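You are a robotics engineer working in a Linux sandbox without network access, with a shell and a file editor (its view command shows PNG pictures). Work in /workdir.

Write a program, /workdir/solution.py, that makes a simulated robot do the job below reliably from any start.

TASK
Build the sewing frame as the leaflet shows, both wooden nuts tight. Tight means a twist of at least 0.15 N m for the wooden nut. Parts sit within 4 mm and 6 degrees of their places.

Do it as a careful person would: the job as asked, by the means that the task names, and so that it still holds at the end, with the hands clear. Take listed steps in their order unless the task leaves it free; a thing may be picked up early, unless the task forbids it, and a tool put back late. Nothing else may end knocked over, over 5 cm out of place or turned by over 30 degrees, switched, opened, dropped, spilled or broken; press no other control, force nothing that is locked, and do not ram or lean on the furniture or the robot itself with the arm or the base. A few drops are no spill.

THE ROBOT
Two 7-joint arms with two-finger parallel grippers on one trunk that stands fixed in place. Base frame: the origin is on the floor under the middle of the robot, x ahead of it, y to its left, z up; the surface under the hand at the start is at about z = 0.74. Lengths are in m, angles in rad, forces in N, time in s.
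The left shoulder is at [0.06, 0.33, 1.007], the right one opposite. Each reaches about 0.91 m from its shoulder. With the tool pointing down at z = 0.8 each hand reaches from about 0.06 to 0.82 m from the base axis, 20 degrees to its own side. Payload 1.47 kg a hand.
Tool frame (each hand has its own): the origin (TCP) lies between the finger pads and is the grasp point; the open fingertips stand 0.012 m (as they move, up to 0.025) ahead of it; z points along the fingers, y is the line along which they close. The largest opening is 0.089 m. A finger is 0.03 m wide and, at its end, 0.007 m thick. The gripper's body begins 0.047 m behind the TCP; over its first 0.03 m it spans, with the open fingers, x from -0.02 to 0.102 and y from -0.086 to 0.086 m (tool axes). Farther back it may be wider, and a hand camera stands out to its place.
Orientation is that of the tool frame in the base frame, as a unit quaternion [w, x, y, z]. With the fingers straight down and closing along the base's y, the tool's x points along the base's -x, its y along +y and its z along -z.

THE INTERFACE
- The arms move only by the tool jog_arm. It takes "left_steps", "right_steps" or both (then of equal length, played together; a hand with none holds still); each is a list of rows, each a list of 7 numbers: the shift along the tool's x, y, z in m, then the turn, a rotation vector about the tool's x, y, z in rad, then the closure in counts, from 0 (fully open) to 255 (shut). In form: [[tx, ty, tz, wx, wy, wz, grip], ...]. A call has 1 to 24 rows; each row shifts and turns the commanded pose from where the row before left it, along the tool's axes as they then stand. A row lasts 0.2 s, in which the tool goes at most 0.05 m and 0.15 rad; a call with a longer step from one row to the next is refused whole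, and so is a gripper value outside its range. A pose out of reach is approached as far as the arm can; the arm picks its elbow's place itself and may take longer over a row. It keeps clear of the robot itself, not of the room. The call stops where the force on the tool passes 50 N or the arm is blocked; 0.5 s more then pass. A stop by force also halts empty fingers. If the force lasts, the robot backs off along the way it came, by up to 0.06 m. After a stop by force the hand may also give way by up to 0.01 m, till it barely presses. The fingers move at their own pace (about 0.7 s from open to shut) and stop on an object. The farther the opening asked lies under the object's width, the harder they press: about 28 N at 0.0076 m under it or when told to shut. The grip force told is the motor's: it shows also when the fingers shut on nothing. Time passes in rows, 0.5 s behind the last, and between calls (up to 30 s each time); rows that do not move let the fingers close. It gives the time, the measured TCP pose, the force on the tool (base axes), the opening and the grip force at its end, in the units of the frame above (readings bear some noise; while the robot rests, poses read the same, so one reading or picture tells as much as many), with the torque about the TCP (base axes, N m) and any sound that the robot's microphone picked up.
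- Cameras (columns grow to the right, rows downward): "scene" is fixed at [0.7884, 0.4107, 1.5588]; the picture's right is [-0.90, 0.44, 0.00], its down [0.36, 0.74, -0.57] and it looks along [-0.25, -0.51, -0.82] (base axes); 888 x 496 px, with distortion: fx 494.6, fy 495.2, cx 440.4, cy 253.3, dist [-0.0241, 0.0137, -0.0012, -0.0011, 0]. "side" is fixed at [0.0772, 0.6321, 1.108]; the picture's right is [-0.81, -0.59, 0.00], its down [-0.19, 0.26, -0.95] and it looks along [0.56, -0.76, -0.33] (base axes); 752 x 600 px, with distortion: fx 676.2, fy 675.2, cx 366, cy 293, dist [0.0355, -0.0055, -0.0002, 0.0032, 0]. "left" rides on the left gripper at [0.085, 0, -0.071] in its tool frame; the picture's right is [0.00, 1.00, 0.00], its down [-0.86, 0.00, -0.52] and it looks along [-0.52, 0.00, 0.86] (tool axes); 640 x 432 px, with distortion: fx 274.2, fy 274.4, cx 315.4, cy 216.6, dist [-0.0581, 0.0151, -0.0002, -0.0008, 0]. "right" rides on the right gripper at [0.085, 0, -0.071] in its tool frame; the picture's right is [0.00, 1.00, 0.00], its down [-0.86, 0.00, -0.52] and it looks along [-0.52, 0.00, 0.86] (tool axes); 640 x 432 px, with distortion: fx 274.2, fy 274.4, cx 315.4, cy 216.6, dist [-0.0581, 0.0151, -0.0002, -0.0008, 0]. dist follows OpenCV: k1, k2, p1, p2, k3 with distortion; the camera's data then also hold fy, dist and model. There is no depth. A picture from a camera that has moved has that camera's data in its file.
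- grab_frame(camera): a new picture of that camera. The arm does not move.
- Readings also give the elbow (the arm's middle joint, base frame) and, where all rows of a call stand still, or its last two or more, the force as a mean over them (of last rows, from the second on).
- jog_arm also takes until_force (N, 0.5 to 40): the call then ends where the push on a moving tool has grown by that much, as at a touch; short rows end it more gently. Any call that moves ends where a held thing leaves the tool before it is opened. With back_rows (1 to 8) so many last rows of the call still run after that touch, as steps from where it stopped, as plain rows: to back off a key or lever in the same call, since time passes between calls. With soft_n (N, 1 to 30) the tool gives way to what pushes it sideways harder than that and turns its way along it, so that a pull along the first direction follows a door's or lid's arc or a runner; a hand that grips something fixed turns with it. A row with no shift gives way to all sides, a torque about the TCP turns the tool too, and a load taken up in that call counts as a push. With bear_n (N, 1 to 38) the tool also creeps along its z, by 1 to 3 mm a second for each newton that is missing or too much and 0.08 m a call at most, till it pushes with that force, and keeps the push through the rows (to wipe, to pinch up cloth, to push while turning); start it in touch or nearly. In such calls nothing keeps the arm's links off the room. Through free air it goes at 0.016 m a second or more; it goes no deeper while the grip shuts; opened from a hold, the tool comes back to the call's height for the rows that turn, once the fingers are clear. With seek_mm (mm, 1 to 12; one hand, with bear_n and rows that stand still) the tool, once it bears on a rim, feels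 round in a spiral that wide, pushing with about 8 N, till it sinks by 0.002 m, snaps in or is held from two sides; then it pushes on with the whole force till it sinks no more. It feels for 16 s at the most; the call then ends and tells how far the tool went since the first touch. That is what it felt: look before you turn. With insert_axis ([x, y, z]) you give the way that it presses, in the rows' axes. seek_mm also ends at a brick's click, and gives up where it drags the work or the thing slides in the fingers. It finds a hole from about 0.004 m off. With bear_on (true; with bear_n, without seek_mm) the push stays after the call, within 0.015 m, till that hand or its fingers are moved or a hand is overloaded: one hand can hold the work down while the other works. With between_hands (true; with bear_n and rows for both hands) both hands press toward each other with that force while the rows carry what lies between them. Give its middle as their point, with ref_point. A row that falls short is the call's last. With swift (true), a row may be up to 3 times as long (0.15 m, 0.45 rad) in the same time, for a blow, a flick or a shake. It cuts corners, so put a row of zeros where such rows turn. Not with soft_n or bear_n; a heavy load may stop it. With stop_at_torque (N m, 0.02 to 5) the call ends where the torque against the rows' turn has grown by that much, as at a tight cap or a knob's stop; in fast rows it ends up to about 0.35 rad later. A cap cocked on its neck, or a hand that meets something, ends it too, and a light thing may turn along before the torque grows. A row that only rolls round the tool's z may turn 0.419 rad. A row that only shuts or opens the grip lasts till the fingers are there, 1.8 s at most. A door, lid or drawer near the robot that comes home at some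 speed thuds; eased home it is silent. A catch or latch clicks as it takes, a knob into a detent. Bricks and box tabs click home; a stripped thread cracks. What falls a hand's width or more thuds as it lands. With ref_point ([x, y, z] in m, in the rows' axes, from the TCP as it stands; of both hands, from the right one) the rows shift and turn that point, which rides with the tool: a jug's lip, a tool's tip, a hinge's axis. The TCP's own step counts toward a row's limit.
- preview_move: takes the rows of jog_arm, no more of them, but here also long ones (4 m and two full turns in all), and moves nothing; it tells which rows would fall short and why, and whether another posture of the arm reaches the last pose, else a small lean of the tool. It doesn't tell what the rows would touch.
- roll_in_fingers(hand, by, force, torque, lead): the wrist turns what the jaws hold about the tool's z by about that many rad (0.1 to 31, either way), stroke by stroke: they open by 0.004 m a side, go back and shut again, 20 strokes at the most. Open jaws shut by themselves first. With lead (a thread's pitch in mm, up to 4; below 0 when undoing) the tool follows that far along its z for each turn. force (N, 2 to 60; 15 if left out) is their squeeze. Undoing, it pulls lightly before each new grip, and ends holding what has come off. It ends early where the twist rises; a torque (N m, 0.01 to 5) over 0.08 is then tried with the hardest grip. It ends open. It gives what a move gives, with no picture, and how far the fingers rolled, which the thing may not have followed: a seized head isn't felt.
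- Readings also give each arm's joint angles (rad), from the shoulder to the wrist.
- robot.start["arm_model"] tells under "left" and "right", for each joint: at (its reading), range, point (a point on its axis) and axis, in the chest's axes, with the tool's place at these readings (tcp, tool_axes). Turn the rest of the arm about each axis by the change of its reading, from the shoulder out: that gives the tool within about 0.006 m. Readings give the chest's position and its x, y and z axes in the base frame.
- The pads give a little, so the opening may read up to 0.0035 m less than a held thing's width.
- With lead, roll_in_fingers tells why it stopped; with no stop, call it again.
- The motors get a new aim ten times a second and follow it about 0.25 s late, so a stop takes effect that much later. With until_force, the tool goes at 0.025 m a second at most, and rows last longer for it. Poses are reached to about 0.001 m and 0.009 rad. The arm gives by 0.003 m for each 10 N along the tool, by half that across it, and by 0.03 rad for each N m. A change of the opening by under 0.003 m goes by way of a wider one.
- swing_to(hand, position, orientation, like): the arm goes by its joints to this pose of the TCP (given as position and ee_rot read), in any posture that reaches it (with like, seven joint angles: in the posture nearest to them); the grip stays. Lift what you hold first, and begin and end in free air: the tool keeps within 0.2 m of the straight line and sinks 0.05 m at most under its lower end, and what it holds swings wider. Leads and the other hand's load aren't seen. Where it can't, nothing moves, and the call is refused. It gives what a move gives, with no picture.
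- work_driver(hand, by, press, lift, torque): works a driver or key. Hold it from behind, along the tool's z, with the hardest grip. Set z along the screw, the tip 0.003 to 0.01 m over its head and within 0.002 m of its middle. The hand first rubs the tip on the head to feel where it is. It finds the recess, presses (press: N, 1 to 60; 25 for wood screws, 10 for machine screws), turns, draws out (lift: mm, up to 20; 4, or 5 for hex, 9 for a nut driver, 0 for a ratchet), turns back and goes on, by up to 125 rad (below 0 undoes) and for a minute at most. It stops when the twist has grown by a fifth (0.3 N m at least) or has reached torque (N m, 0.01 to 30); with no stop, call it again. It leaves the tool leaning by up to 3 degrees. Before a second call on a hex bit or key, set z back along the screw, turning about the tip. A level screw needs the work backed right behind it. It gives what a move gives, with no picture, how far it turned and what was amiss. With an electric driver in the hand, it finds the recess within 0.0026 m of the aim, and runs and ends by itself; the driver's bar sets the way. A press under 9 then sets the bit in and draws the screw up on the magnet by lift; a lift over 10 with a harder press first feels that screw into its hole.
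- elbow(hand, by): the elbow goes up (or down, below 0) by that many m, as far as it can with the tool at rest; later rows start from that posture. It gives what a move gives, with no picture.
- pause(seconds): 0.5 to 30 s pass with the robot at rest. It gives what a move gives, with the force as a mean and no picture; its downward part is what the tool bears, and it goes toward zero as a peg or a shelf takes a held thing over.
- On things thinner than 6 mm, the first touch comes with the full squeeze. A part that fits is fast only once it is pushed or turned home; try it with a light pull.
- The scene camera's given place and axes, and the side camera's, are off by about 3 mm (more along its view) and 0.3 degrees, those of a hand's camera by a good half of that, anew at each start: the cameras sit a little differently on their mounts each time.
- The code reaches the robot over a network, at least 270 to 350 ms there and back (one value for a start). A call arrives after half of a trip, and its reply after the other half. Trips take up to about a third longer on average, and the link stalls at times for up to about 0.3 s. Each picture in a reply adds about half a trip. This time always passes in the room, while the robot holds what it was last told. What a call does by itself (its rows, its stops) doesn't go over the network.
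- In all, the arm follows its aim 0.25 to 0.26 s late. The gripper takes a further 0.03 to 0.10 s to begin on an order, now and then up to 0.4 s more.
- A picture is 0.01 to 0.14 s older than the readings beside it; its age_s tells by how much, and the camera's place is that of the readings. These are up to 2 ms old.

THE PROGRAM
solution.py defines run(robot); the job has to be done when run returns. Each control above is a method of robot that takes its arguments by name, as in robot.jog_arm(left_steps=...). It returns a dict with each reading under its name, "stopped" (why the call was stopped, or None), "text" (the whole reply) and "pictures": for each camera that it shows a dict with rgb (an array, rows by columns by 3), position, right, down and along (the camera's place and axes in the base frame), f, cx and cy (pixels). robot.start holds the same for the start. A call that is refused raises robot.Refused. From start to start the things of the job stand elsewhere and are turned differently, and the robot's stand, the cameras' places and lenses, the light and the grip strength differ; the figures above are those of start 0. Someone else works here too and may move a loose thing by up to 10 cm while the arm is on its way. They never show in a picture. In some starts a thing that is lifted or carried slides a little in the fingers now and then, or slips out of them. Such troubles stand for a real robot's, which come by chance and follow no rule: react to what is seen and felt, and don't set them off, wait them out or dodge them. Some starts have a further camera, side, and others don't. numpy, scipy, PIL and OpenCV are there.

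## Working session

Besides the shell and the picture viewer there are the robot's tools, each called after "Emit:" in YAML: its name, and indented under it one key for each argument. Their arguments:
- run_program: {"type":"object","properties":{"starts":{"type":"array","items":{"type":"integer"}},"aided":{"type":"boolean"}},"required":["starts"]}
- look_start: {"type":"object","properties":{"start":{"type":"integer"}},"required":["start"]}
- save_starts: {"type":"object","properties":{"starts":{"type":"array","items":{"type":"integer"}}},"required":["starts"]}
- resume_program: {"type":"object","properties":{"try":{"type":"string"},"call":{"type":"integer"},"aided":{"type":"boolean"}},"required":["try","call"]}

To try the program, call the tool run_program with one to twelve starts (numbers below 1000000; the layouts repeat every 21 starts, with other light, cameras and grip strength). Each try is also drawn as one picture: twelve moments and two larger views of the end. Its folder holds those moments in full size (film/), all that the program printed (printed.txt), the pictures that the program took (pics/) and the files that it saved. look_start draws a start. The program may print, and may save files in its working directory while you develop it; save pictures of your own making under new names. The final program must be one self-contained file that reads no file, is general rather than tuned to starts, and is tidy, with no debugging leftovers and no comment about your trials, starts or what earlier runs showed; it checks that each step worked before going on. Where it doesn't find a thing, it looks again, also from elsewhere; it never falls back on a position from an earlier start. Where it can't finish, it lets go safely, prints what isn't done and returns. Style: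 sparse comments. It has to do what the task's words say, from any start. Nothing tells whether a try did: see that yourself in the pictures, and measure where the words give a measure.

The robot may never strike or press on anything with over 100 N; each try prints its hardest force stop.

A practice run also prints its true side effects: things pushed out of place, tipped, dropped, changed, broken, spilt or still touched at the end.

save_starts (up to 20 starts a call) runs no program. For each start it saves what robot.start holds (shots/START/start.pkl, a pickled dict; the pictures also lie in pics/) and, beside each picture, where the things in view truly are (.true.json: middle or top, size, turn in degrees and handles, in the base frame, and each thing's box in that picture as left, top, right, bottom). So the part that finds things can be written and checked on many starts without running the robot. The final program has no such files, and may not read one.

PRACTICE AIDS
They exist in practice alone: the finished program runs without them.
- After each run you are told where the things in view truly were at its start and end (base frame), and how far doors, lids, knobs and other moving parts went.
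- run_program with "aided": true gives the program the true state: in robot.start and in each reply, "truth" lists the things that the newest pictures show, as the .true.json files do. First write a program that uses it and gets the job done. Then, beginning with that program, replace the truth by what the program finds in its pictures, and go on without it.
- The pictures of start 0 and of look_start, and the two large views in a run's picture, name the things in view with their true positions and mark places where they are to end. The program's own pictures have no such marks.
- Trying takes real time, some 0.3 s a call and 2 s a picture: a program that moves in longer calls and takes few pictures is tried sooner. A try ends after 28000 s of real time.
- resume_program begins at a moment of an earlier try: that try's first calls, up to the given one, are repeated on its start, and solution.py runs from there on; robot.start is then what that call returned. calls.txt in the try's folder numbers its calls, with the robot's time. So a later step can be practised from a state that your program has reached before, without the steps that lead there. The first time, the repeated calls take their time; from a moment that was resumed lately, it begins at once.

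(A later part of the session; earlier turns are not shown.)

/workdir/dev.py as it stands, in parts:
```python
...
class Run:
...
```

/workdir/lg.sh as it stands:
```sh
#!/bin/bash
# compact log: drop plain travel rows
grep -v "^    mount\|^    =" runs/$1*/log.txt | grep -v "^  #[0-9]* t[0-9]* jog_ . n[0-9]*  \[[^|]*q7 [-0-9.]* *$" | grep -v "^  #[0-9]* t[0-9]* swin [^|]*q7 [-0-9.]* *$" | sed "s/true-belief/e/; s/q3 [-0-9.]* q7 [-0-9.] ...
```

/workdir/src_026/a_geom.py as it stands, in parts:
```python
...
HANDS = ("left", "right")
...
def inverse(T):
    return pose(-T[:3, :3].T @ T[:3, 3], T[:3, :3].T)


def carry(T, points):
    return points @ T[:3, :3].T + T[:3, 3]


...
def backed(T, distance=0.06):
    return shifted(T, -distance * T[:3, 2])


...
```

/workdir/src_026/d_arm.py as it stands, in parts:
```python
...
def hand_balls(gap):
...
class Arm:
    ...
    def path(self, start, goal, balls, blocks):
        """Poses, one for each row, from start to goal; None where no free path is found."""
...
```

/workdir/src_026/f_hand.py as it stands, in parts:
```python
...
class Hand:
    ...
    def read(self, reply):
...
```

```bash
cd /workdir; cat src/a_geom.py | sed -n 1,217p
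```

```text
"""Builds the sewing frame: gate strip, keys, uprights, crossbar, nuts, cord pegs.

The parts are found with the hand cameras by fitting their models to picture edges.
Grips and paths are searched in a collision model of the arms and the table.
"""
import functools
import itertools
from collections import namedtuple

import cv2
import numpy as np
from scipy import linalg, ndimage, optimize
from scipy.spatial.transform import Rotation

MM = 0.001
TABLE = 0.74
STANDING = 0.7
HANDS = ("left", "right")
CHANCE = np.random.default_rng(0)
X, Y, Z = np.eye(3)


# ---------------------------------------------------------------- poses

def unit(v):
    return v / (np.linalg.norm(v, axis=-1, keepdims=True) + 1e-12)


def rotation(vector):
    return Rotation.from_rotvec(vector).as_matrix()


def rotvec(matrix):
    return Rotation.from_matrix(matrix).as_rotvec()


def pose(position=(0, 0, 0), axes=None):
    T = np.eye(4)
    T[:3, 3] = position
    if axes is not None:
        T[:3, :3] = axes
    return T


def level(x, y, z, yaw=0.0):
    return pose((x, y, z), rotation(Z * yaw))


def inverse(T):
    return pose(-T[:3, :3].T @ T[:3, 3], T[:3, :3].T)


def carry(T, points):
    return points @ T[:3, :3].T + T[:3, 3]


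def shifted(T, shift):
    return pose(T[:3, 3] + shift, T[:3, :3])


def backed(T, distance=0.06):
    return shifted(T, -distance * T[:3, 2])


def twisted(T, twist, pivot):
    turn = rotation(twist[3:])
    return pose(pivot + turn @ (T[:3, 3] - pivot) + twist[:3], turn @ T[:3, :3])


def yaw_of(T):
    return np.arctan2(T[1, 0], T[0, 0])


def lean_of(T):
    return np.arccos(np.clip(T[2, 2], -1, 1))


def wrap(angle, period=2 * np.pi):
    return (angle + period / 2) % period - period / 2


def tool_axes(yaw, lean=0.0, roll=0.0):
    """Fingers down, the camera toward yaw; lean swings the fingertips that way."""
    return rotation(Z * yaw) @ rotation(-Y * lean) @ rotation(X * roll) @ np.diag([1.0, -1, -1])


# ---------------------------------------------------------------- part models (mm)

FACETS = 20


def ring(radius, z, x=0.0, y=0.0, sides=FACETS):
    a = 2 * np.pi * np.arange(sides) / sides
    return np.c_[x + radius * np.cos(a), y + radius * np.sin(a), np.full(sides, z)] * MM


def oblong(length, width, z, x=0.0, y=0.0):
    signs = np.array([[1, 1], [-1, 1], [-1, -1], [1, -1]]) / 2
    return np.c_[signs * [length, width] + [x, y], np.full(4, z)] * MM


def box(length, width, low, high, x=0.0, y=0.0):
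    return oblong(length, width, low, x, y), oblong(length, width, high, x, y)


def lathe(*profile):
    return [(ring(*a), ring(*b)) for a, b in zip(profile, profile[1:]) if a[1] != b[1]]


class Shape:
    """Convex solids, each between two rings of corners, and the rims of holes in the top."""

    def __init__(self, solids, holes=(), spacing=2.0):
        self.solids = solids
        self.holes = holes
        self.corners = np.vstack([np.vstack(s) for s in solids])
        self.middle = (self.corners.min(0) + self.corners.max(0)) / 2
        self.size = np.ptp(self.corners, axis=0)
        self.planes = np.zeros((len(solids), max(len(low) for low, _ in solids) + 2, 4))
        edges = []
        for k, (low, high) in enumerate(solids):
            sides = unit(np.cross(np.roll(low, -1, 0) - low, high - low))
            normals = np.vstack([sides, -Z, Z])
            offsets = np.einsum("ij,ij->i", normals, np.vstack([low, low[0], high[0]]))
            self.planes[k] = np.resize(np.c_[normals, offsets], self.planes.shape[1:])
            for i, side in enumerate(sides):
                edges += [(low[i - 1], low[i], sides[i - 1], -Z, 0), (high[i - 1], high[i], sides[i - 1], Z, 1),
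                          (low[i], high[i], sides[i - 1], side, int(len(low) < FACETS))]
        edges += [(rim[i - 1], rim[i], Z, Z, 2) for rim in holes for i in range(len(rim))]
        rows = []
        for a, b, one, other, crease in edges:
            n = max(1, round(np.linalg.norm(b - a) / (spacing * MM)))
            rows += [np.r_[a + (b - a) * (i + 0.5) / n, unit(b - a), one, other, crease] for i in range(n)]
        self.edges = np.array(rows)


SOCKETS = [(-115, -22), (115, -22)]
KEY_SLOTS = [(-55, -10), (0, -10), (55, -10)]
GATE_SLOT = (0, -45)
PEG_HOLES = [(-55, 0), (0, 0), (55, 0)]
STUD_HOLES = [(-115, 0), (115, 0)]

SHAPES = {
    "bed": Shape([box(280, 130, 0, 30)],
                 [oblong(161.5, 15.5, 30, *GATE_SLOT)] + [oblong(19.5, 19.5, 30, *p) for p in SOCKETS]
                 + [oblong(27.5, 6.5, 30, *p) for p in KEY_SLOTS], 5),
    "crossbar": Shape([box(274, 30, 0, 16)],
                      [ring(6.7, 16, *p, 12) for p in STUD_HOLES] + [ring(4.5, 16, *p, 12) for p in PEG_HOLES], 4),
    "peg block": Shape([box(52, 270, 0, 34)], [ring(5.2, 34, 0, y, 10) for y in (22, 66, 110)], 5),
    "upright block": Shape([box(60, 140, 0, 30)], [oblong(20, 20, 30, 0, y) for y in (-40, 40)], 5),
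    "book": Shape([box(52, 74, 0, 18)], spacing=4),
    "leaflet": Shape([(oblong(420, 2, 0, 0, -95), oblong(420, 2, 265, 0, 95))], spacing=8),
    "strip": Shape([box(160, 14, 0, 22)], spacing=3),
    "key": Shape([box(26, 5, 18, 38), box(8, 5, 0, 18, -9), box(8, 5, 0, 18, 9)], spacing=1),
    "nut": Shape([(ring(20, 0, sides=8), ring(20, 14, sides=8))], [ring(6.3, 14)], 1.5),
    "peg": Shape(lathe((2.6, 0), (4, 3), (4, 26), (8, 26), (8, 42), (5, 46)), spacing=1.5),
    "tenon": Shape([box(17.3, 17.3, 1, 22)] + lathe((13.7, 22), (13.7, 30)), spacing=1),
    "stud": Shape(lathe((5.3, -10), (5.3, 15), (4.6, 18)), spacing=1),
    "upright": Shape([box(17.5, 17.5, 0, 22)] + lathe((13.8, 22), (13.8, 30), (10.8, 35), (10.8, 130), (14.8, 136),
                                                      (14.8, 142), (5.3, 142), (5.3, 173), (4.6, 176))),
}


class Part:
    def __init__(self, kind, T, shape=None):
        self.kind = kind
        self.T = T
        self.shape = shape or SHAPES[kind]
        self.seat = None
        self.merit = 0.0
        self.studied = False

    @property
    def middle(self):
        return carry(self.T, self.shape.middle)

    @property
    def lying(self):
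        return self.T[2, 2] < STANDING

    def flipped(self):
        return Part(self.kind, twisted(self.T, np.r_[0, 0, 0, np.pi * self.T[:3, 0]], self.middle))

    def planes(self):
        normals = self.shape.planes[..., :3] @ self.T[:3, :3].T
        return normals, self.shape.planes[..., 3] + normals @ self.T[:3, 3]

    def distance(self, points):
        """Distance of points from the surface (a lower bound near corners), below 0 inside."""
        normals, offsets = self.planes()
        return (points @ normals.reshape(-1, 3).T - offsets.ravel()).reshape(
            *points.shape[:-1], *offsets.shape).max(-1).min(-1)

    def hides(self, eye, points, grow):
        normals, offsets = self.planes()
        room = offsets + grow - normals @ eye
        pace = ((points - eye) @ normals.reshape(-1, 3).T).reshape(-1, *offsets.shape)
        t = room / np.where(np.abs(pace) < 1e-12, 1e-12, pace)
        enter = np.where(pace < 0, t, 0).max(-1)
        leave = np.where(pace >= 0, t, 1).min(-1)
        return (enter < np.minimum(leave, 1)).any(-1)


def fingertip(gap):
    """How far the fingertips stand ahead of the TCP."""
    return np.sqrt(0.055 ** 2 - (gap / 2 - 0.009) ** 2) - 0.030


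def finger_shape(gap):
    tip, half = fingertip(gap) / MM, gap / 2 / MM
    solids = [box(50, 110, -100, -44)]
    for s in (-1, 1):
        solids += [box(31, 6, tip - 38, tip, 0, s * (half + 3)),
                   (oblong(20, 16, tip - 38, 0, s * (half + 8)), oblong(18, 13, tip - 10, 0, s * (half + 6.5))),
                   (oblong(30, 40 + half / 2, tip - 72, 0, s * (20 + half * 0.75)),
                    oblong(30, 20, tip - 38, 0, s * (half + 11)))]
    return Shape(solids, spacing=100)
```

```bash
cd /workdir; ./lg.sh 026_start64 200 | grep -v "pic[0-9]* \(left\|right\)$" | grep -B8 "TROUBLE hand_over" | grep -v "elbo\|^--" | cut -c1-175 | head -50; grep -h "hand_over" runs/02[3-6]*/log.txt | grep "^<" | awk '{print $2,$3}' | sort | uniq -c
```

```text
> hand_over key[606.4 -234.9 792.6] left cost 8.6 lean 10 w 5+14
    held key e [0.3 -0.6 -1.4] yaw 0.6 tilt 29/29.3
    fit 0.50 l0.85 v2 moved [0.6 -0.1 -3.2] [0.9 1.1 0.2] key e [-0.3 0.5 1.8] yaw 0.6 tilt 29/27.9
    fit 0.50 l0.85 v2 moved [0.6 -0.1 -3.2] [1.  1.2 0.2] key e [-0.3 0.5 1.8] yaw 0.6 tilt 29/27.8
  #294 t598 l n12  4} [496.4 82.0 950.4] F[0.1, -0.2, -0.6] w19.0   9 : touch
< TROUBLE hand_over the hands didn't meet well key e [0.7 -0.5 0.8] yaw -0.4 tilt 29/27.9
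< take key e [0.1 0.3 -0.4] yaw -0.4 tilt 90/92.1 
> hand_over key[531.9 92.7 791.4] right cost 5.7 lean 0 w 5+14
    held key e [0.1 -0.4 -0.5] yaw -0.0 tilt 43/45.2
    fit 0.88 l0.83 v2 moved [-0.2 -0.5 -0.2] [-3.8 -0.  -0. ] key e [0.4 0.1 -0.3] yaw -0.0 tilt 43/41.4
    fit 0.65 l0.80 v2 moved [-0.2 -0.4 -0.4] [-4.1 -0.  -0. ] key e [0.3 0.1 -0.2] yaw -0.0 tilt 43/41.1
  #373 t752 r n12  4} [569.3 -133.1 883.3] F[0.7, -1.4, 0.1] w18.2   9 : touch
< TROUBLE hand_over the hands didn't meet well key e [1.4 3.1 -2.3] yaw -0.0 tilt 44/41.4
    fit 0.44 l0.78 v1 moved [-1.0 0.0 0.0] [0.  0.  0.2] key e [1.0 0.4 -0.6] yaw 0.3 tilt 90/90.4
  #440 t884 l n13  5} [442.0 -90.3 765.1] F[-0.6, 1.0, 0.2] w40.5  
< take key e [1.0 1.1 -0.2] yaw 0.1 tilt 90/90.4 
> hand_over key[452.0 -81.1 792.2] right cost 5.6 lean 0 w 5+14
    held key e [0.7 1.0 -0.3] yaw -0.1 tilt 44/44.9
    fit 0.91 l0.89 v2 moved [-0.1 0.2 -1.3] [-3. -0.  0.] key e [0.8 0.8 1.0] yaw -0.1 tilt 44/41.9
    fit 0.91 l0.87 v2 moved [-0.1 0.2 -1.4] [-3.2 -0.   0. ] key e [0.8 0.8 1.1] yaw -0.1 tilt 44/41.7
  #449 t902 r n12  4} [640.5 -137.6 889.0] F[-0.3, -1.2, 1.6] w18.3   6 : touch
< TROUBLE hand_over the hands didn't meet well key e [0.8 2.8 -2.0] yaw -0.1 tilt 45/41.9
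    fit 0.49 l0.84 v1 moved [0.3 -0.1 0.0] [-0.  -0.  -0.3] key e [-0.4 0.9 -1.0] yaw -0.3 tilt 90/91.8
  #511 t1025 l n13  5} [449.4 -87.0 765.5] F[0.4, 0.7, -0.9] w39.9  
< take key e [0.7 0.7 0.0] yaw -0.2 tilt 90/91.8 
> hand_over key[454.3 -82.7 793.0] right cost 7.5 lean 0 w 5+14
    held key e [-0.1 0.5 -1.4] yaw -0.2 tilt 43/44.9
    fit 0.87 l0.67 v2 moved [0.1 1.7 -0.1] [ 1.8  0.  -0. ] key e [-0.2 -1.2 -1.2] yaw -0.2 tilt 43/46.7
    fit 0.87 l0.65 v2 moved [0.2 1.9 -0.1] [ 2.2  0.  -0. ] key e [-0.3 -1.4 -1.3] yaw -0.2 tilt 43/47.1
  #520 t1042 r n12  4} [499.9 -33.1 881.4] F[0.1, 0.0, 0.8] w18.2   9 : touch
< TROUBLE hand_over the hands didn't meet well key e [-0.2 0.8 -3.2] yaw -0.2 tilt 43/46.7
    fit 0.80 l0.91 v1 moved [-1.8 -1.1 0.0] [-0.   0.   0.3] key e [1.5 1.3 -0.8] yaw -0.5 tilt 90/90.4
  #579 t1164 l n13  5} [496.6 2.7 781.3] F[-0.1, -0.3, 1.0] w40.3  
< take key e [0.1 0.7 -0.0] yaw -0.3 tilt 90/90.4 
> hand_over key[496.9 -3.7 808.0] right cost 4.7 lean -10 w 5+14
    held key e [0.5 0.6 -1.0] yaw -0.1 tilt 63/62.8
    fit 0.77 l0.78 v2 moved [-0.3 0.6 -0.7] [-3.2 -0.8 -0.3] key e [0.7 0.0 -0.3] yaw -0.1 tilt 63/59.5
    fit 0.70 l0.75 v2 moved [-0.3 0.5 -0.7] [-3.4 -0.9 -0.3] key e [0.7 0.1 -0.3] yaw -0.1 tilt 63/59.3
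  #589 t1185 r n12  4} [639.2 -23.3 873.1] F[0.7, -1.2, 0.8] w18.5   12 : touch
< TROUBLE hand_over the hands didn't meet well key e [0.7 3.0 -2.3] yaw -0.1 tilt 63/59.5
      8 TROUBLE hand_over
      4 hand_over key
      2 hand_over nut
     11 hand_over peg
      5 hand_over strip
      9 hand_over upright
```

```bash
cd /workdir; cat src/z_dev.py | head -100; cat dev.py
```

```text
# ================================================================ development logging
import sys, pickle, time, traceback, functools
_NAMES={'frame bed':'bed','gate strip':'strip','sewing key':'key','cord peg':'peg','wooden nut':'nut','miniature book':'book','frame leaflet':'leaflet'}
_LOG=open('log.txt','w'); _EV=[]; _S={'job':None,'n':0,'truth':[],'pics':0,'t':0}
np.set_printoptions(suppress=True,linewidth=200)
def _p(*a): print(*a,file=_LOG,flush=True)
def _mm(v): return '['+' '.join('%.1f'%(x*1000) for x in v)+']'
def _vs(part):
    c=[t for t in _S['truth'] if _NAMES.get(t['name'],t['name'])==part.kind and 'centre' in t]
    if not c: return ''
    t=min(c,key=lambda t:np.linalg.norm(np.array(t['centre'])-part.middle))
    per={'nut':45,'upright':90,'peg':1}.get(part.kind,180)
    return '%s true-belief %s yaw %.1f tilt %s/%.1f'%(part.kind,_mm(np.array(t['centre'])-part.middle),wrap(t['yaw']-np.degrees(yaw_of(part.T)),per),t['tilt'],np.degrees(lean_of(part.T)))
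class _Proxy:
    def __init__(s,r): s.r=r; s.start=r.start; s.Refused=r.Refused; s.keys=set(r.start)
    def __getattr__(s,name):
        def f(**k):
            _S['n']+=1
            try: r=getattr(s.r,name)(**k)
            except s.r.Refused as e: _p('  #%d %s REFUSED %s'%(_S['n'],name,e)); _S['n']-=1; raise
            if r.get('truth'): _S['truth']=r['truth']
            job=_S['job']
            if name=='grab_frame':
                _S['pics']+=1; _p('  #%d pic%d %s'%(_S['n'],_S['pics'],k['camera'])); return r
            h=k.get('hand') or ('left' if 'left_steps' in k else 'right' if 'right_steps' in k else None)
            if h is None or h+'_position' not in r: _p('  #%d %s'%(_S['n'],name)); return r
            opt={a:b for a,b in k.items() if not a.endswith('_steps') and a not in('hand','like','orientation','position')}
            extra=[l for l in r['text'].split('\n') if l and not l.startswith(('t:','left','right','chest','truth')) and len(l)<400]
            extra=[l[:260] for l in extra if not l.startswith((' ','{','[','stops so far'))][:4]
            _p('  #%d t%.0f %s %s n%d %s %s F%s M%s w%.1f q3 %.2f q7 %.1f %s'%(_S['n'],r['t'],name[:4],h[0],len(k.get(h+'_steps',[])),opt or '',_mm(r[h+'_position']),r[h+'_force'],r[h+'_moment'],r[h+'_gripper_width']*1000,r[h+'_joint angles'][2],r[h+'_joint angles'][6],' | '.join(extra)))
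            return r
        return f
def _snap(tag):
    job=_S['job']
    _EV.append(dict(tag=tag,pics=_S['pics'],n=_S['n'],truth=_S['truth'],parts=[(p.kind,p.T.copy(),p.seat) for p in job.parts],
        side_wall=job.side_wall,hands={h.name:dict(aim=h.aim,closure=h.closure,camera=h.camera,T=h.T,gap=h.gap,mount=h.mount.copy(),held=h.held,load=job.parts.index(h.load) if h.load in job.parts else None) for h in job.hands}))
def _wrap(cls,name):
    g=getattr(cls,name)
    def f(self,*a,**k):
        part=next((x.part if isinstance(x,Plan) else x.load if isinstance(x,Hand) else x for x in a if isinstance(x,(Plan,Part,Hand))),None)
        plan=next((x for x in a if isinstance(x,Plan)),None)
        _p('>',name,part.kind+_mm(part.middle) if part else [x for x in a if isinstance(x,str)] or '','%s cost %.1f lean %.0f w %.0f'%(plan.hand.name,plan.cost,np.degrees(np.arcsin(plan.grip.T[2,0])),plan.grip.width*1000)+'+%.0f'%(plan.grip.spare*1000) if plan else '')
        try: r=g(self,*a,**k)
        except Trouble as e: _p('< TROUBLE',name,e,_vs(part) if part else ''); _snap(name+'!'); raise
        except Exception: _p('< EXCEPTION',name,traceback.format_exc()); print('EXC',name); _snap(name+'!'); raise
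        _p('<',name,_vs(part) if part else '',r if isinstance(r,(bool,str,np.bool_)) else '%.2f'%r if isinstance(r,float) else ''); _snap(name)
        if name in('survey','resurvey'):
            for p in self.parts: _p('    =',p.kind,_mm(p.middle),'%.2f'%p.merit,'done'*bool(p.seat),_vs(p)[len(p.kind):])
            for h in self.hands: _p('    mount',_mm(h.mount[:3,3]),_mm(rotvec(h.mount[:3,:3])))
        return r
    setattr(cls,name,f)
for _n in ('survey','study','take','put','insert','relay','resurvey','search','screw','verify','let_go','set_down','inspect','check_tenon','clear_ahead','hand_over','drag','free'):
    if hasattr(Job,_n): _wrap(Job,_n)
_fit=fit
def fit(part,views,*a,**k):
    T=part.T.copy(); m=part.middle; r=_fit(part,views,*a,**k)
    if sys._getframe(1).f_code.co_name in('track','judged','inspect','side_view','put','nut_height') and 'resurvey' not in (sys._getframe(2).f_code.co_name,sys._getframe(3).f_code.co_name): _p('    fit %.2f l%.2f v%d moved %s %s %s'%(r,likeness(part,views,a[0])[0],len(views),_mm(part.middle-m),np.degrees(rotvec(part.T[:3,:3]@T[:3,:3].T)).round(1),_vs(part))); _snap('fit')
    return r
_pic=Hand.picture
def _picture(self):
    v=_pic(self); _snap('pic '+self.name)
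    if self.load: _p('    held',_vs(self.load))
    return v
Hand.picture=_picture
_init=Job.__init__
def _ini(self,robot): _init(self,robot); _S['job']=self
Job.__init__=_ini
_run=run
def run(robot):
    t=time.process_time()
    pickle.dump({k:v for k,v in robot.start.items() if k not in('pictures','text')},open('start.pkl','wb'))
    try:
        _run(_Proxy(robot))
    except Exception: _p(traceback.format_exc()); print(traceback.format_exc()[-600:])
    finally: _verdict(); pickle.dump(_EV,open('trace.pkl','wb')); _p('cpu',time.process_time()-t,'pics',_S['pics'])


def _verdict():
    try:
        job=_S['job']; truth=[]
        for cam in ('scene','left','right'):
            truth+=[t for t in job.hands[0].robot.r.grab_frame(camera=cam).get('truth') or [] if 'size' in t]
        for e in _EV[::-1][:12]: truth+=[t for t in e['truth'] if t['name'] in('sewing key','gate strip') and t['centre'][2]<0.7745 and t['centre'][2]>0.765]
        if not truth: return
        b=[t for t in truth if t['name']=='frame bed'][0]; B=level(*b['centre'][:2],TABLE,np.radians(b['yaw'])); out=[]
        bed=job.one('bed').T
        if np.linalg.norm(bed[:2,3]-B[:2,3])<0.002 and abs(wrap(yaw_of(bed)-yaw_of(B)))<0.012: B=level(*B[:3,3],yaw_of(bed))
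        for k,r in RECIPES.items():
            for at in r.seats:
                p=carry(B,(np.array(at)+([0,-22,150] if r.base=='crossbar' else 0))*MM+SHAPES[k].middle)
                c=[t for t in truth if _NAMES.get(t['name'],t['name'])==k]
                t=min(c,key=lambda t:np.linalg.norm(t['centre']-p)) if c else None
                out.append((k,1000*np.linalg.norm(t['centre']-p),t['tilt']) if t else (k,999,0))
        bad=[o for o in out if o[1]>3.5 or 5<o[2]<175 or (o[2]>5 and o[0] in('key','peg','upright'))]
        s='VERDICT %s worst %.1f %s'%('BAD' if bad else 'ok',max(o[1] for o in out),[(k,round(d),t) for k,d,t in bad]); print(s); _p(s)
    except Exception: _p(traceback.format_exc())
import glob, pickle, os, json
for f in sorted(glob.glob('/workdir/src/[a-y]_*.py')): exec(compile(open(f).read(), f, 'exec'))
NAMES={'frame bed':'bed','gate strip':'strip','sewing key':'key','cord peg':'peg','wooden nut':'nut','miniature book':'book','frame leaflet':'leaflet'}
def true_parts(truth):
    out=[]
    for t in truth:
        k=NAMES.get(t['name'],t['name'])
        if k not in SHAPES: continue
        R=rotation(Z*np.radians(t['yaw']))
        p=Part(k,pose(np.array(t['centre'])-R@SHAPES[k].middle,R)); p.tilt=t['tilt']; out.append(p)
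    return out
def merge_truth(log):
    out=[]
    for e in log:
        for t in e['truth'] or []:
            if 'size' in t and not any(o['name']==t['name'] and np.linalg.norm(np.subtract(o['centre'],t['centre']))<0.005 for o in out): out.append(t)
    return out
def q2R(q): return Rotation.from_quat([q[1],q[2],q[3],q[0]]).as_matrix()
def log_views(log,mounts=None):
    mounts=mounts or {h:np.eye(4) for h in('left','right','scene','side')}
    V=[]
    for e in log:
        h=e['hand']; f=None
        if h in HANDS: f=Part('fingers',pose(e['last'][h+'_position'],q2R(e['last'][h+'_ee_rot'])),finger_shape(e['last'][h+'_gripper_width']))
        v=View(e['pic'],mounts[h],f); v.tag=e['tag']; v.hand=h; V.append(v)
    return V,mounts
def draw(view,parts,covers=None,s=2,crop=None):
    im=cv2.resize(view.rgb[:,:,::-1].astype(np.uint8),None,fx=s,fy=s,interpolation=cv2.INTER_CUBIC)
    for p in parts:
        e=Edges(view,p,covers if covers is not None else parts,1)
        for u,o in zip(e.pixels,e.outline):
            cv2.circle(im,tuple(np.rint((u+0.5)*s-0.5).astype(int)),1,(255,0,0) if o else (0,200,0),-1)
    if crop is not None:
        c=np.rint(view.project(crop[0])*s).astype(int); r=crop[1]
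        im=cv2.copyMakeBorder(im,r,r,r,r,0); c=np.clip(c,0,[im.shape[1]-2*r,im.shape[0]-2*r]); im=im[c[1]:c[1]+2*r,c[0]:c[0]+2*r]
    return im
def tile(L,n):
    L=list(L)
    while len(L)%n: L.append(np.zeros_like(L[0]))
    return np.vstack([np.hstack(L[i:i+n]) for i in range(0,len(L),n)])
SURVEYS=sorted(glob.glob('/workdir/runs/00[67]_*/log.pkl'))
np.set_printoptions(suppress=True,linewidth=160)
class Run:
    def __init__(s,d):
        s.d=d=glob.glob(f'/workdir/runs/{d}*')[0]
        s.ev=pickle.load(open(d+'/trace.pkl','rb'))
        s.files=[f for f in sorted(glob.glob(d+'/pics/*.png'),key=lambda f:int(os.path.basename(f).split('_')[0])) if not os.path.basename(f).startswith('000') and ('left' in f or 'right' in f)]
        s.pics=[e for e in s.ev if e['tag'].startswith('pic')]
    def parts(s,e): 
        P=[Part(k,T.copy()) for k,T,_ in e['parts']]
        for p,(_,_,d) in zip(P,e['parts']): p.seat=d
        return P
    def last(s,n): return [e for e in s.ev if e['pics']==n][-1]
    def get(s,n,mount=None):
        e=[e for e in s.pics if e['pics']==n][0]; h=e['tag'][4:]; f=s.files[n-1]; assert h in f
        j=json.load(open(f[:-4]+'.json')); j['rgb']=cv2.imread(f)[:,:,::-1]
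        H=e['hands'][h]
        if mount is None: mount=s.ev[-1]['hands'][h]['mount'] if n<7 else H['mount']
        v=View(j,mount,Part('fingers',H['T'],finger_shape(H['gap']))); v.hand=h; v.H=H; v.e=e
        P=s.parts(e); v.load=P[H['load']] if H['load'] is not None else None
        return v,P
```

```bash
cd /workdir; export OMP_NUM_THREADS=1 OPENBLAS_NUM_THREADS=1; cat > t28.py <<'E'
from dev import *
import sys
L=[]
for d in sorted(glob.glob('runs/02[3-6]*')):
    if 'hand_over' not in open(d+'/log.txt').read(): continue
    r=Run(os.path.basename(d))
    for i,e in enumerate(r.ev):
        if e['tag'].startswith('hand_over'):
            f=[x for x in r.ev[:i] if x['tag']=='fit'][-1]
            H=f['hands']; g=[h for h in HANDS if H[h]['load'] is not None][0]; t=[h for h in HANDS if h!=g][0]
            a=hand_balls(H[g]['gap']); b=hand_balls(H[t]['gap']); out=[]
            for s in (0.025,0.04,0.05,0.06):
                Tt=backed(H[t]['T'],-s)
                D=np.linalg.norm(carry(H[g]['T'],a[:,:3])[:,None]-carry(Tt,b[:,:3]),axis=-1)-a[:,3:]-b[:,3]
                k=np.unravel_index(D.argmin(),D.shape); out.append('%.0f(%d,%d)'%(D.min()*1e3,*k))
            M=inverse(H[g]['T'])@backed(H[t]['T'],-0.06)
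            print(os.path.basename(d),e['tag'][9:] or ' ',f['parts'][H[g]['load']][0],'pic',f['pics'],out,'p',(M[:3,3]*1e3).round(),'z',M[:3,2].round(2),'x',M[:3,0].round(2))
E
python t28.py; sed -n 1,12p runs/026_start64*/calls.txt
```

```text
023_start21   upright pic 58 ['97(2,5)', '86(2,5)', '80(2,5)', '74(2,5)'] p [-145.   -2.  -10.] z [0.97 0.17 0.18] x [-0.17  0.98 -0.03]
023_start25   peg pic 93 ['40(23,11)', '25(23,11)', '15(7,5)', '6(7,5)'] p [-45.   1.  20.] z [ 1.   -0.01  0.  ] x [ 0.01  1.   -0.  ]
023_start27   key pic 31 ['31(0,19)', '18(12,11)', '9(12,11)', '2(12,11)'] p [39. -2. 20.] z [-0.98  0.18  0.  ] x [-0.18 -0.98  0.  ]
023_start3   strip pic 22 ['38(30,11)', '24(22,11)', '15(22,11)', '6(22,11)'] p [-45.  32.  27.] z [ 0.5  -0.87  0.  ] x [ 0.87  0.5  -0.  ]
025_start22   nut pic 77 ['18(34,21)', '9(27,8)', '6(27,8)', '6(27,9)'] p [-5. 19. 18.] z [-0.   -1.   -0.01] x [-0.38 -0.01  0.93]
025_start23   strip pic 32 ['27(14,5)', '18(6,5)', '14(6,5)', '14(6,6)'] p [-41. -29.  29.] z [0. 1. 0.] x [-0.98  0.    0.17]
025_start26   peg pic 96 ['27(0,19)', '21(0,19)', '17(29,5)', '7(29,5)'] p [49.  2. 18.] z [-0.99 -0.17  0.  ] x [ 0.17 -0.99  0.  ]
025_start30   upright pic 53 ['75(21,27)', '61(21,27)', '51(21,27)', '41(21,27)'] p [-80.   1.  26.] z [ 0.99  0.   -0.16] x [-0.  1. -0.]
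025_start30   peg pic 111 ['22(0,19)', '18(0,19)', '13(29,5)', '3(29,5)'] p [43. -2. 17.] z [-1. -0.  0.] x [ 0. -1. -0.]
025_start32   strip pic 21 ['23(31,11)', '14(22,11)', '10(22,11)', '10(22,12)'] p [-43.  28.  22.] z [ 0. -1.  0.] x [0.98 0.   0.17]
025_start32   peg pic 104 ['43(7,5)', '28(7,5)', '18(7,5)', '8(7,5)'] p [-48.   0.  20.] z [1.   0.   0.01] x [-0.  1. -0.]
025_start33   strip pic 29 ['22(34,27)', '15(29,27)', '11(29,27)', '11(29,28)'] p [42. 27. 17.] z [-0. -1.  0.] x [-1.  0. -0.]
025_start33 ! upright pic 108 ['13(27,21)', '2(29,5)', '-1(13,11)', '-4(13,11)'] p [20.  1. 17.] z [-0.92 -0.35 -0.16] x [ 0.34 -0.94  0.06]
025_start33   upright pic 119 ['35(5,21)', '23(5,21)', '16(5,21)', '10(7,5)'] p [-44.  -2.  22.] z [ 0.92  0.34 -0.16] x [-0.34  0.94  0.06]
025_start34   nut pic 87 ['16(18,11)', '10(18,11)', '7(5,27)', '7(5,28)'] p [  9. -19.  23.] z [0.01 1.   0.01] x [-0.61  0.01 -0.79]
025_start35   peg pic 120 ['46(6,5)', '31(6,5)', '21(6,5)', '12(6,5)'] p [-48.   2.  28.] z [ 0.98  0.   -0.18] x [-0.  1.  0.]
025_start36   strip pic 21 ['40(34,11)', '35(23,11)', '33(23,11)', '33(23,12)'] p [-63.  26.  18.] z [-0. -1.  0.] x [ 1. -0.  0.]
025_start36   peg pic 88 ['9(0,19)', '8(0,19)', '7(13,11)', '-0(13,11)'] p [45. -3.  5.] z [-0.82  0.5   0.29] x [-0.47 -0.87  0.17]
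026_start63   upright pic 47 ['24(0,19)', '13(0,19)', '7(0,19)', '2(0,19)'] p [80.  4. -3.] z [-0.92 -0.34  0.17] x [ 0.34 -0.94 -0.06]
026_start63   peg pic 85 ['8(0,19)', '8(0,19)', '5(13,11)', '-1(13,11)'] p [43. -2.  6.] z [-0.82  0.5   0.29] x [-0.47 -0.87  0.17]
026_start63   peg pic 125 ['40(7,5)', '25(7,5)', '15(7,5)', '5(7,5)'] p [-44.   3.  21.] z [ 1. -0.  0.] x [0. 1. 0.]
026_start64   key pic 41 ['16(5,11)', '6(5,11)', '6(5,11)', '5(8,11)'] p [-18.   1.  43.] z [1. 0. 0.] x [ 0. -0. -1.]
026_start64 ! key pic 59 ['22(28,5)', '7(28,5)', '-1(28,5)', '-3(12,11)'] p [29.  3. 23.] z [-0.99 -0.17  0.  ] x [ 0.17 -0.99 -0.  ]
026_start64 ! key pic 73 ['16(12,11)', '2(12,11)', '-3(12,11)', '-3(9,11)'] p [21. -0. 23.] z [-1.   -0.    0.01] x [ 0. -1. -0.]
026_start64 ! key pic 87 ['8(12,11)', '-4(12,11)', '-4(12,12)', '-4(9,12)'] p [12. -1. 23.] z [-1. -0.  0.] x [ 0. -1. -0.]
026_start64 ! key pic 101 ['15(6,5)', '1(6,5)', '-4(6,5)', '-4(9,5)'] p [-20.  -2.  25.] z [ 1. -0.  0.] x [ 0.  1. -0.]
026_start64 ! key pic 113 ['27(12,11)', '12(12,11)', '3(12,11)', '-4(12,11)'] p [34. -5. 23.] z [-0.98  0.17  0.01] x [-0.17 -0.98 -0.  ]
026_start64   key pic 127 ['35(0,19)', '22(12,11)', '12(12,11)', '4(12,11)'] p [44. -4. 23.] z [-0.98  0.17  0.  ] x [-0.17 -0.98 -0.  ]
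026_start64   peg pic 168 ['27(0,19)', '23(0,19)', '16(29,5)', '6(29,5)'] p [45. -1. 21.] z [-1. -0.  0.] x [ 0. -1. -0.]
026_start69   upright pic 43 ['76(2,14)', '62(7,5)', '52(7,5)', '42(7,5)'] p [-82.   0.  16.] z [ 1.    0.01 -0.  ] x [-0.01  1.    0.  ]
026_start69   peg pic 104 ['38(28,5)', '23(28,5)', '14(28,5)', '5(29,5)'] p [42.  3. 27.] z [-0.97 -0.17 -0.17] x [ 0.17 -0.98  0.03]
026_start70   upright pic 45 ['28(0,14)', '23(0,19)', '16(0,19)', '9(0,19)'] p [97.  0. -6.] z [-0.98 -0.    0.18] x [ 0.02 -1.    0.08]
026_start70   peg pic 108 ['39(7,5)', '24(7,5)', '14(7,5)', '4(7,5)'] p [-46.  -6.  19.] z [0.94 0.34 0.  ] x [-0.34  0.94 -0.  ]
026_start71   upright pic 39 ['84(2,8)', '75(2,14)', '70(2,14)', '61(23,11)'] p [-101.    1.   12.] z [1. 0. 0.] x [-0.  1.  0.]
026_start73 ! upright pic 115 ['13(12,21)', '0(13,21)', '-2(13,21)', '-2(13,22)'] p [18. -2. 18.] z [-0.97  0.17 -0.19] x [ 0.19  0.98 -0.07]
1 3.8 s swing_to
2 7.6 s swing_to
3 11.2 s jog_arm
4 12.6 s swing_to
5 15.1 s jog_arm
6 15.4 s grab_frame
7 18.0 s jog_arm
8 20.8 s jog_arm
9 23.2 s jog_arm
10 25.2 s jog_arm
11 25.6 s grab_frame
12 28.7 s jog_armTraceback (most recent call last):
  File "/workdir/t28.py", line 10, in <module>
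    H=f['hands']; g=[h for h in HANDS if H[h]['load'] is not None][0]; t=[h for h in HANDS if h!=g][0]
                    ~~~~~~~~~~~~~~~~~~~~~~~~~~~~~~~~~~~~~~~~~~~~~~^^^
IndexError: list index out of range
```

```bash
cd /workdir; ./lg.sh 026_start67 170 | grep -A400 "^DROP peg" | grep -v "^> search\|^< search\|^> resurvey\|^< resurvey" | grep -v "pic[0-9]* \(left\|right\)$" | head -48
```

```text
DROP peg [713.4 -311.5 850.1]
< TROUBLE put the peg was dropped on purpose peg e [-0.3 0.1 -49.5] yaw -0.1 tilt 0/0.2
> let_go peg[720.3 -326.1 812.5] 
< let_go peg e [-0.3 0.1 -49.5] yaw -0.1 tilt 0/0.2 
> study peg[764.0 -310.1 763.0] 
    fit 0.58 l0.54 v3 moved [0.0 0.2 0.0] [0. 0. 0.] peg e [0.1 -1.8 0.0] yaw -0.0 tilt 0/0.0
    fit 0.58 l0.63 v3 moved [-0.0 -0.1 0.7] [-0.2 -0.1  0. ] peg e [0.1 -1.5 -0.7] yaw -0.0 tilt 0/0.2
< study peg e [0.1 -1.5 -0.7] yaw -0.0 tilt 0/0.2 0.63
> take peg[763.9 -310.5 763.7] right cost 1.9 lean 10 w 16+14
    fit 0.83 l0.84 v1 moved [0.3 -0.9 0.0] [0. 0. 0.] peg e [-0.2 -0.6 -0.7] yaw -0.0 tilt 0/0.2
  #519 t1215 r n12  5} [760.4 -311.2 796.9] F[-0.5, -0.1, -0.9] w30.0  
< take peg e [0.4 -0.4 -1.1] yaw -0.2 tilt 0/0.0 
> put peg[764.6 -311.6 813.1] right cost 1.9 lean 10 w 16+14
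    held peg e [-0.2 -1.0 -0.2] yaw 0.3 tilt 0/0.2
    fit 0.94 l0.93 v1 moved [-0.4 1.3 0.0] [0.  0.  0.1] crossbar e [-0.2 -0.6 0.0] yaw 0.4 tilt 0/0.0
    fit 0.88 l0.66 v1 moved [-0.0 -1.4 -0.0] [0. 0. 0.] peg e [-0.2 0.4 -0.2] yaw 0.3 tilt 0/0.2
  #526 t1227 r n7  5} [590.8 -44.1 964.2] F[-0.3, 1.0, -1.5] w16.2  
  #527 t1232 r n24  5} [590.2 -45.0 937.4] F[1.5, -1.9, 0.2] w16.2   22 : touch
< insert peg e [0.0 1.4 -0.9] yaw 0.4 tilt 1/0.2 True
< put peg e [0.0 1.4 -0.9] yaw 0.4 tilt 1/0.2 
    fit 0.87 l0.87 v1 moved [0.0 0.1 0.1] [0. 0. 0.] peg e [-0.2 0.2 -0.1] yaw 0.4 tilt 0/0.0
    fit 0.86 l0.87 v1 moved [0.0 0.1 -5.8] [0. 0. 0.] peg e [-0.2 0.2 -0.2] yaw 0.4 tilt 0/0.0
< inspect peg e [-0.2 0.4 0.0] yaw 0.4 tilt 0/0.0 True
> take peg[719.6 -324.5 763.0] right cost 1.1 lean 0 w 16+14
    fit 0.87 l0.90 v1 moved [-0.8 -0.6 0.0] [0. 0. 0.] peg e [1.2 -0.9 0.0] yaw 0.0 tilt 0/0.0
  #535 t1246 r n12  5} [718.6 -324.8 794.3] F[0.1, -1.0, -0.4] w30.6  
< take peg e [0.6 -0.6 0.2] yaw 0.0 tilt 0/0.1 
> put peg[719.4 -325.4 812.8] right cost 1.1 lean 0 w 16+14
  #538 t1252 r n6  [691.9 -326.8 1031.5] F[0.0, 0.0, -0.6] w27.4  heard: thud
DROP peg [695.9 -328.0 977.6]
< TROUBLE put the peg was dropped on purpose peg e [-97.4 14.4 -64.8] yaw 0.0 tilt 90/0.1
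> let_go peg[719.4 -325.4 812.8] 
< let_go peg e [-97.4 14.4 -64.8] yaw 0.0 tilt 90/0.1 
> study peg[417.7 -208.0 763.0] 
    fit 0.63 l0.57 v3 moved [0.0 0.0 0.0] [ 0.  0. -0.] peg e [-1.5 -0.8 0.0] yaw -0.0 tilt 0/0.0
    fit 0.59 l0.62 v3 moved [-0.1 0.1 0.7] [-0.1 -0.6 -0. ] peg e [-1.4 -0.9 -0.7] yaw -0.0 tilt 0/0.6
< study peg e [-1.5 -0.8 0.0] yaw -0.0 tilt 0/0.0 0.57
> take peg[418.5 -208.2 763.0] right cost 2.6 lean -10 w 16+14
    fit 0.96 l0.59 v1 moved [-1.7 0.8 0.0] [0. 0. 0.] peg e [0.2 -1.5 0.0] yaw -0.0 tilt 0/0.0
  #593 t1353 r n12  5} [416.5 -209.2 795.9] F[-0.1, -0.5, 0.7] w29.8  
< take peg e [0.3 -1.8 0.2] yaw -0.2 tilt 1/0.1 
> put peg[416.7 -208.2 812.8] right cost 2.6 lean -10 w 16+14
    held peg e [-0.4 -2.7 0.4] yaw 0.3 tilt 2/0.2
    fit 0.81 l0.82 v1 moved [0.3 0.8 0.0] [ 0.   0.  -0.1] crossbar e [0.5 -1.5 0.0] yaw 0.5 tilt 0/0.0
    fit 0.81 l0.52 v1 moved [-0.6 0.0 -0.0] [0. 0. 0.] peg e [0.2 -2.7 0.4] yaw 0.3 tilt 2/0.2
  #599 t1364 r n7  5} [594.8 -100.9 963.8] F[0.5, -0.8, -0.2] w16.0  
  #600 t1369 r n24  5} [594.7 -101.5 935.8] F[0.3, 1.2, 1.1] w15.5   22 : touch
< insert peg e [0.9 -1.5 0.2] yaw 0.4 tilt 1/0.2 True
```

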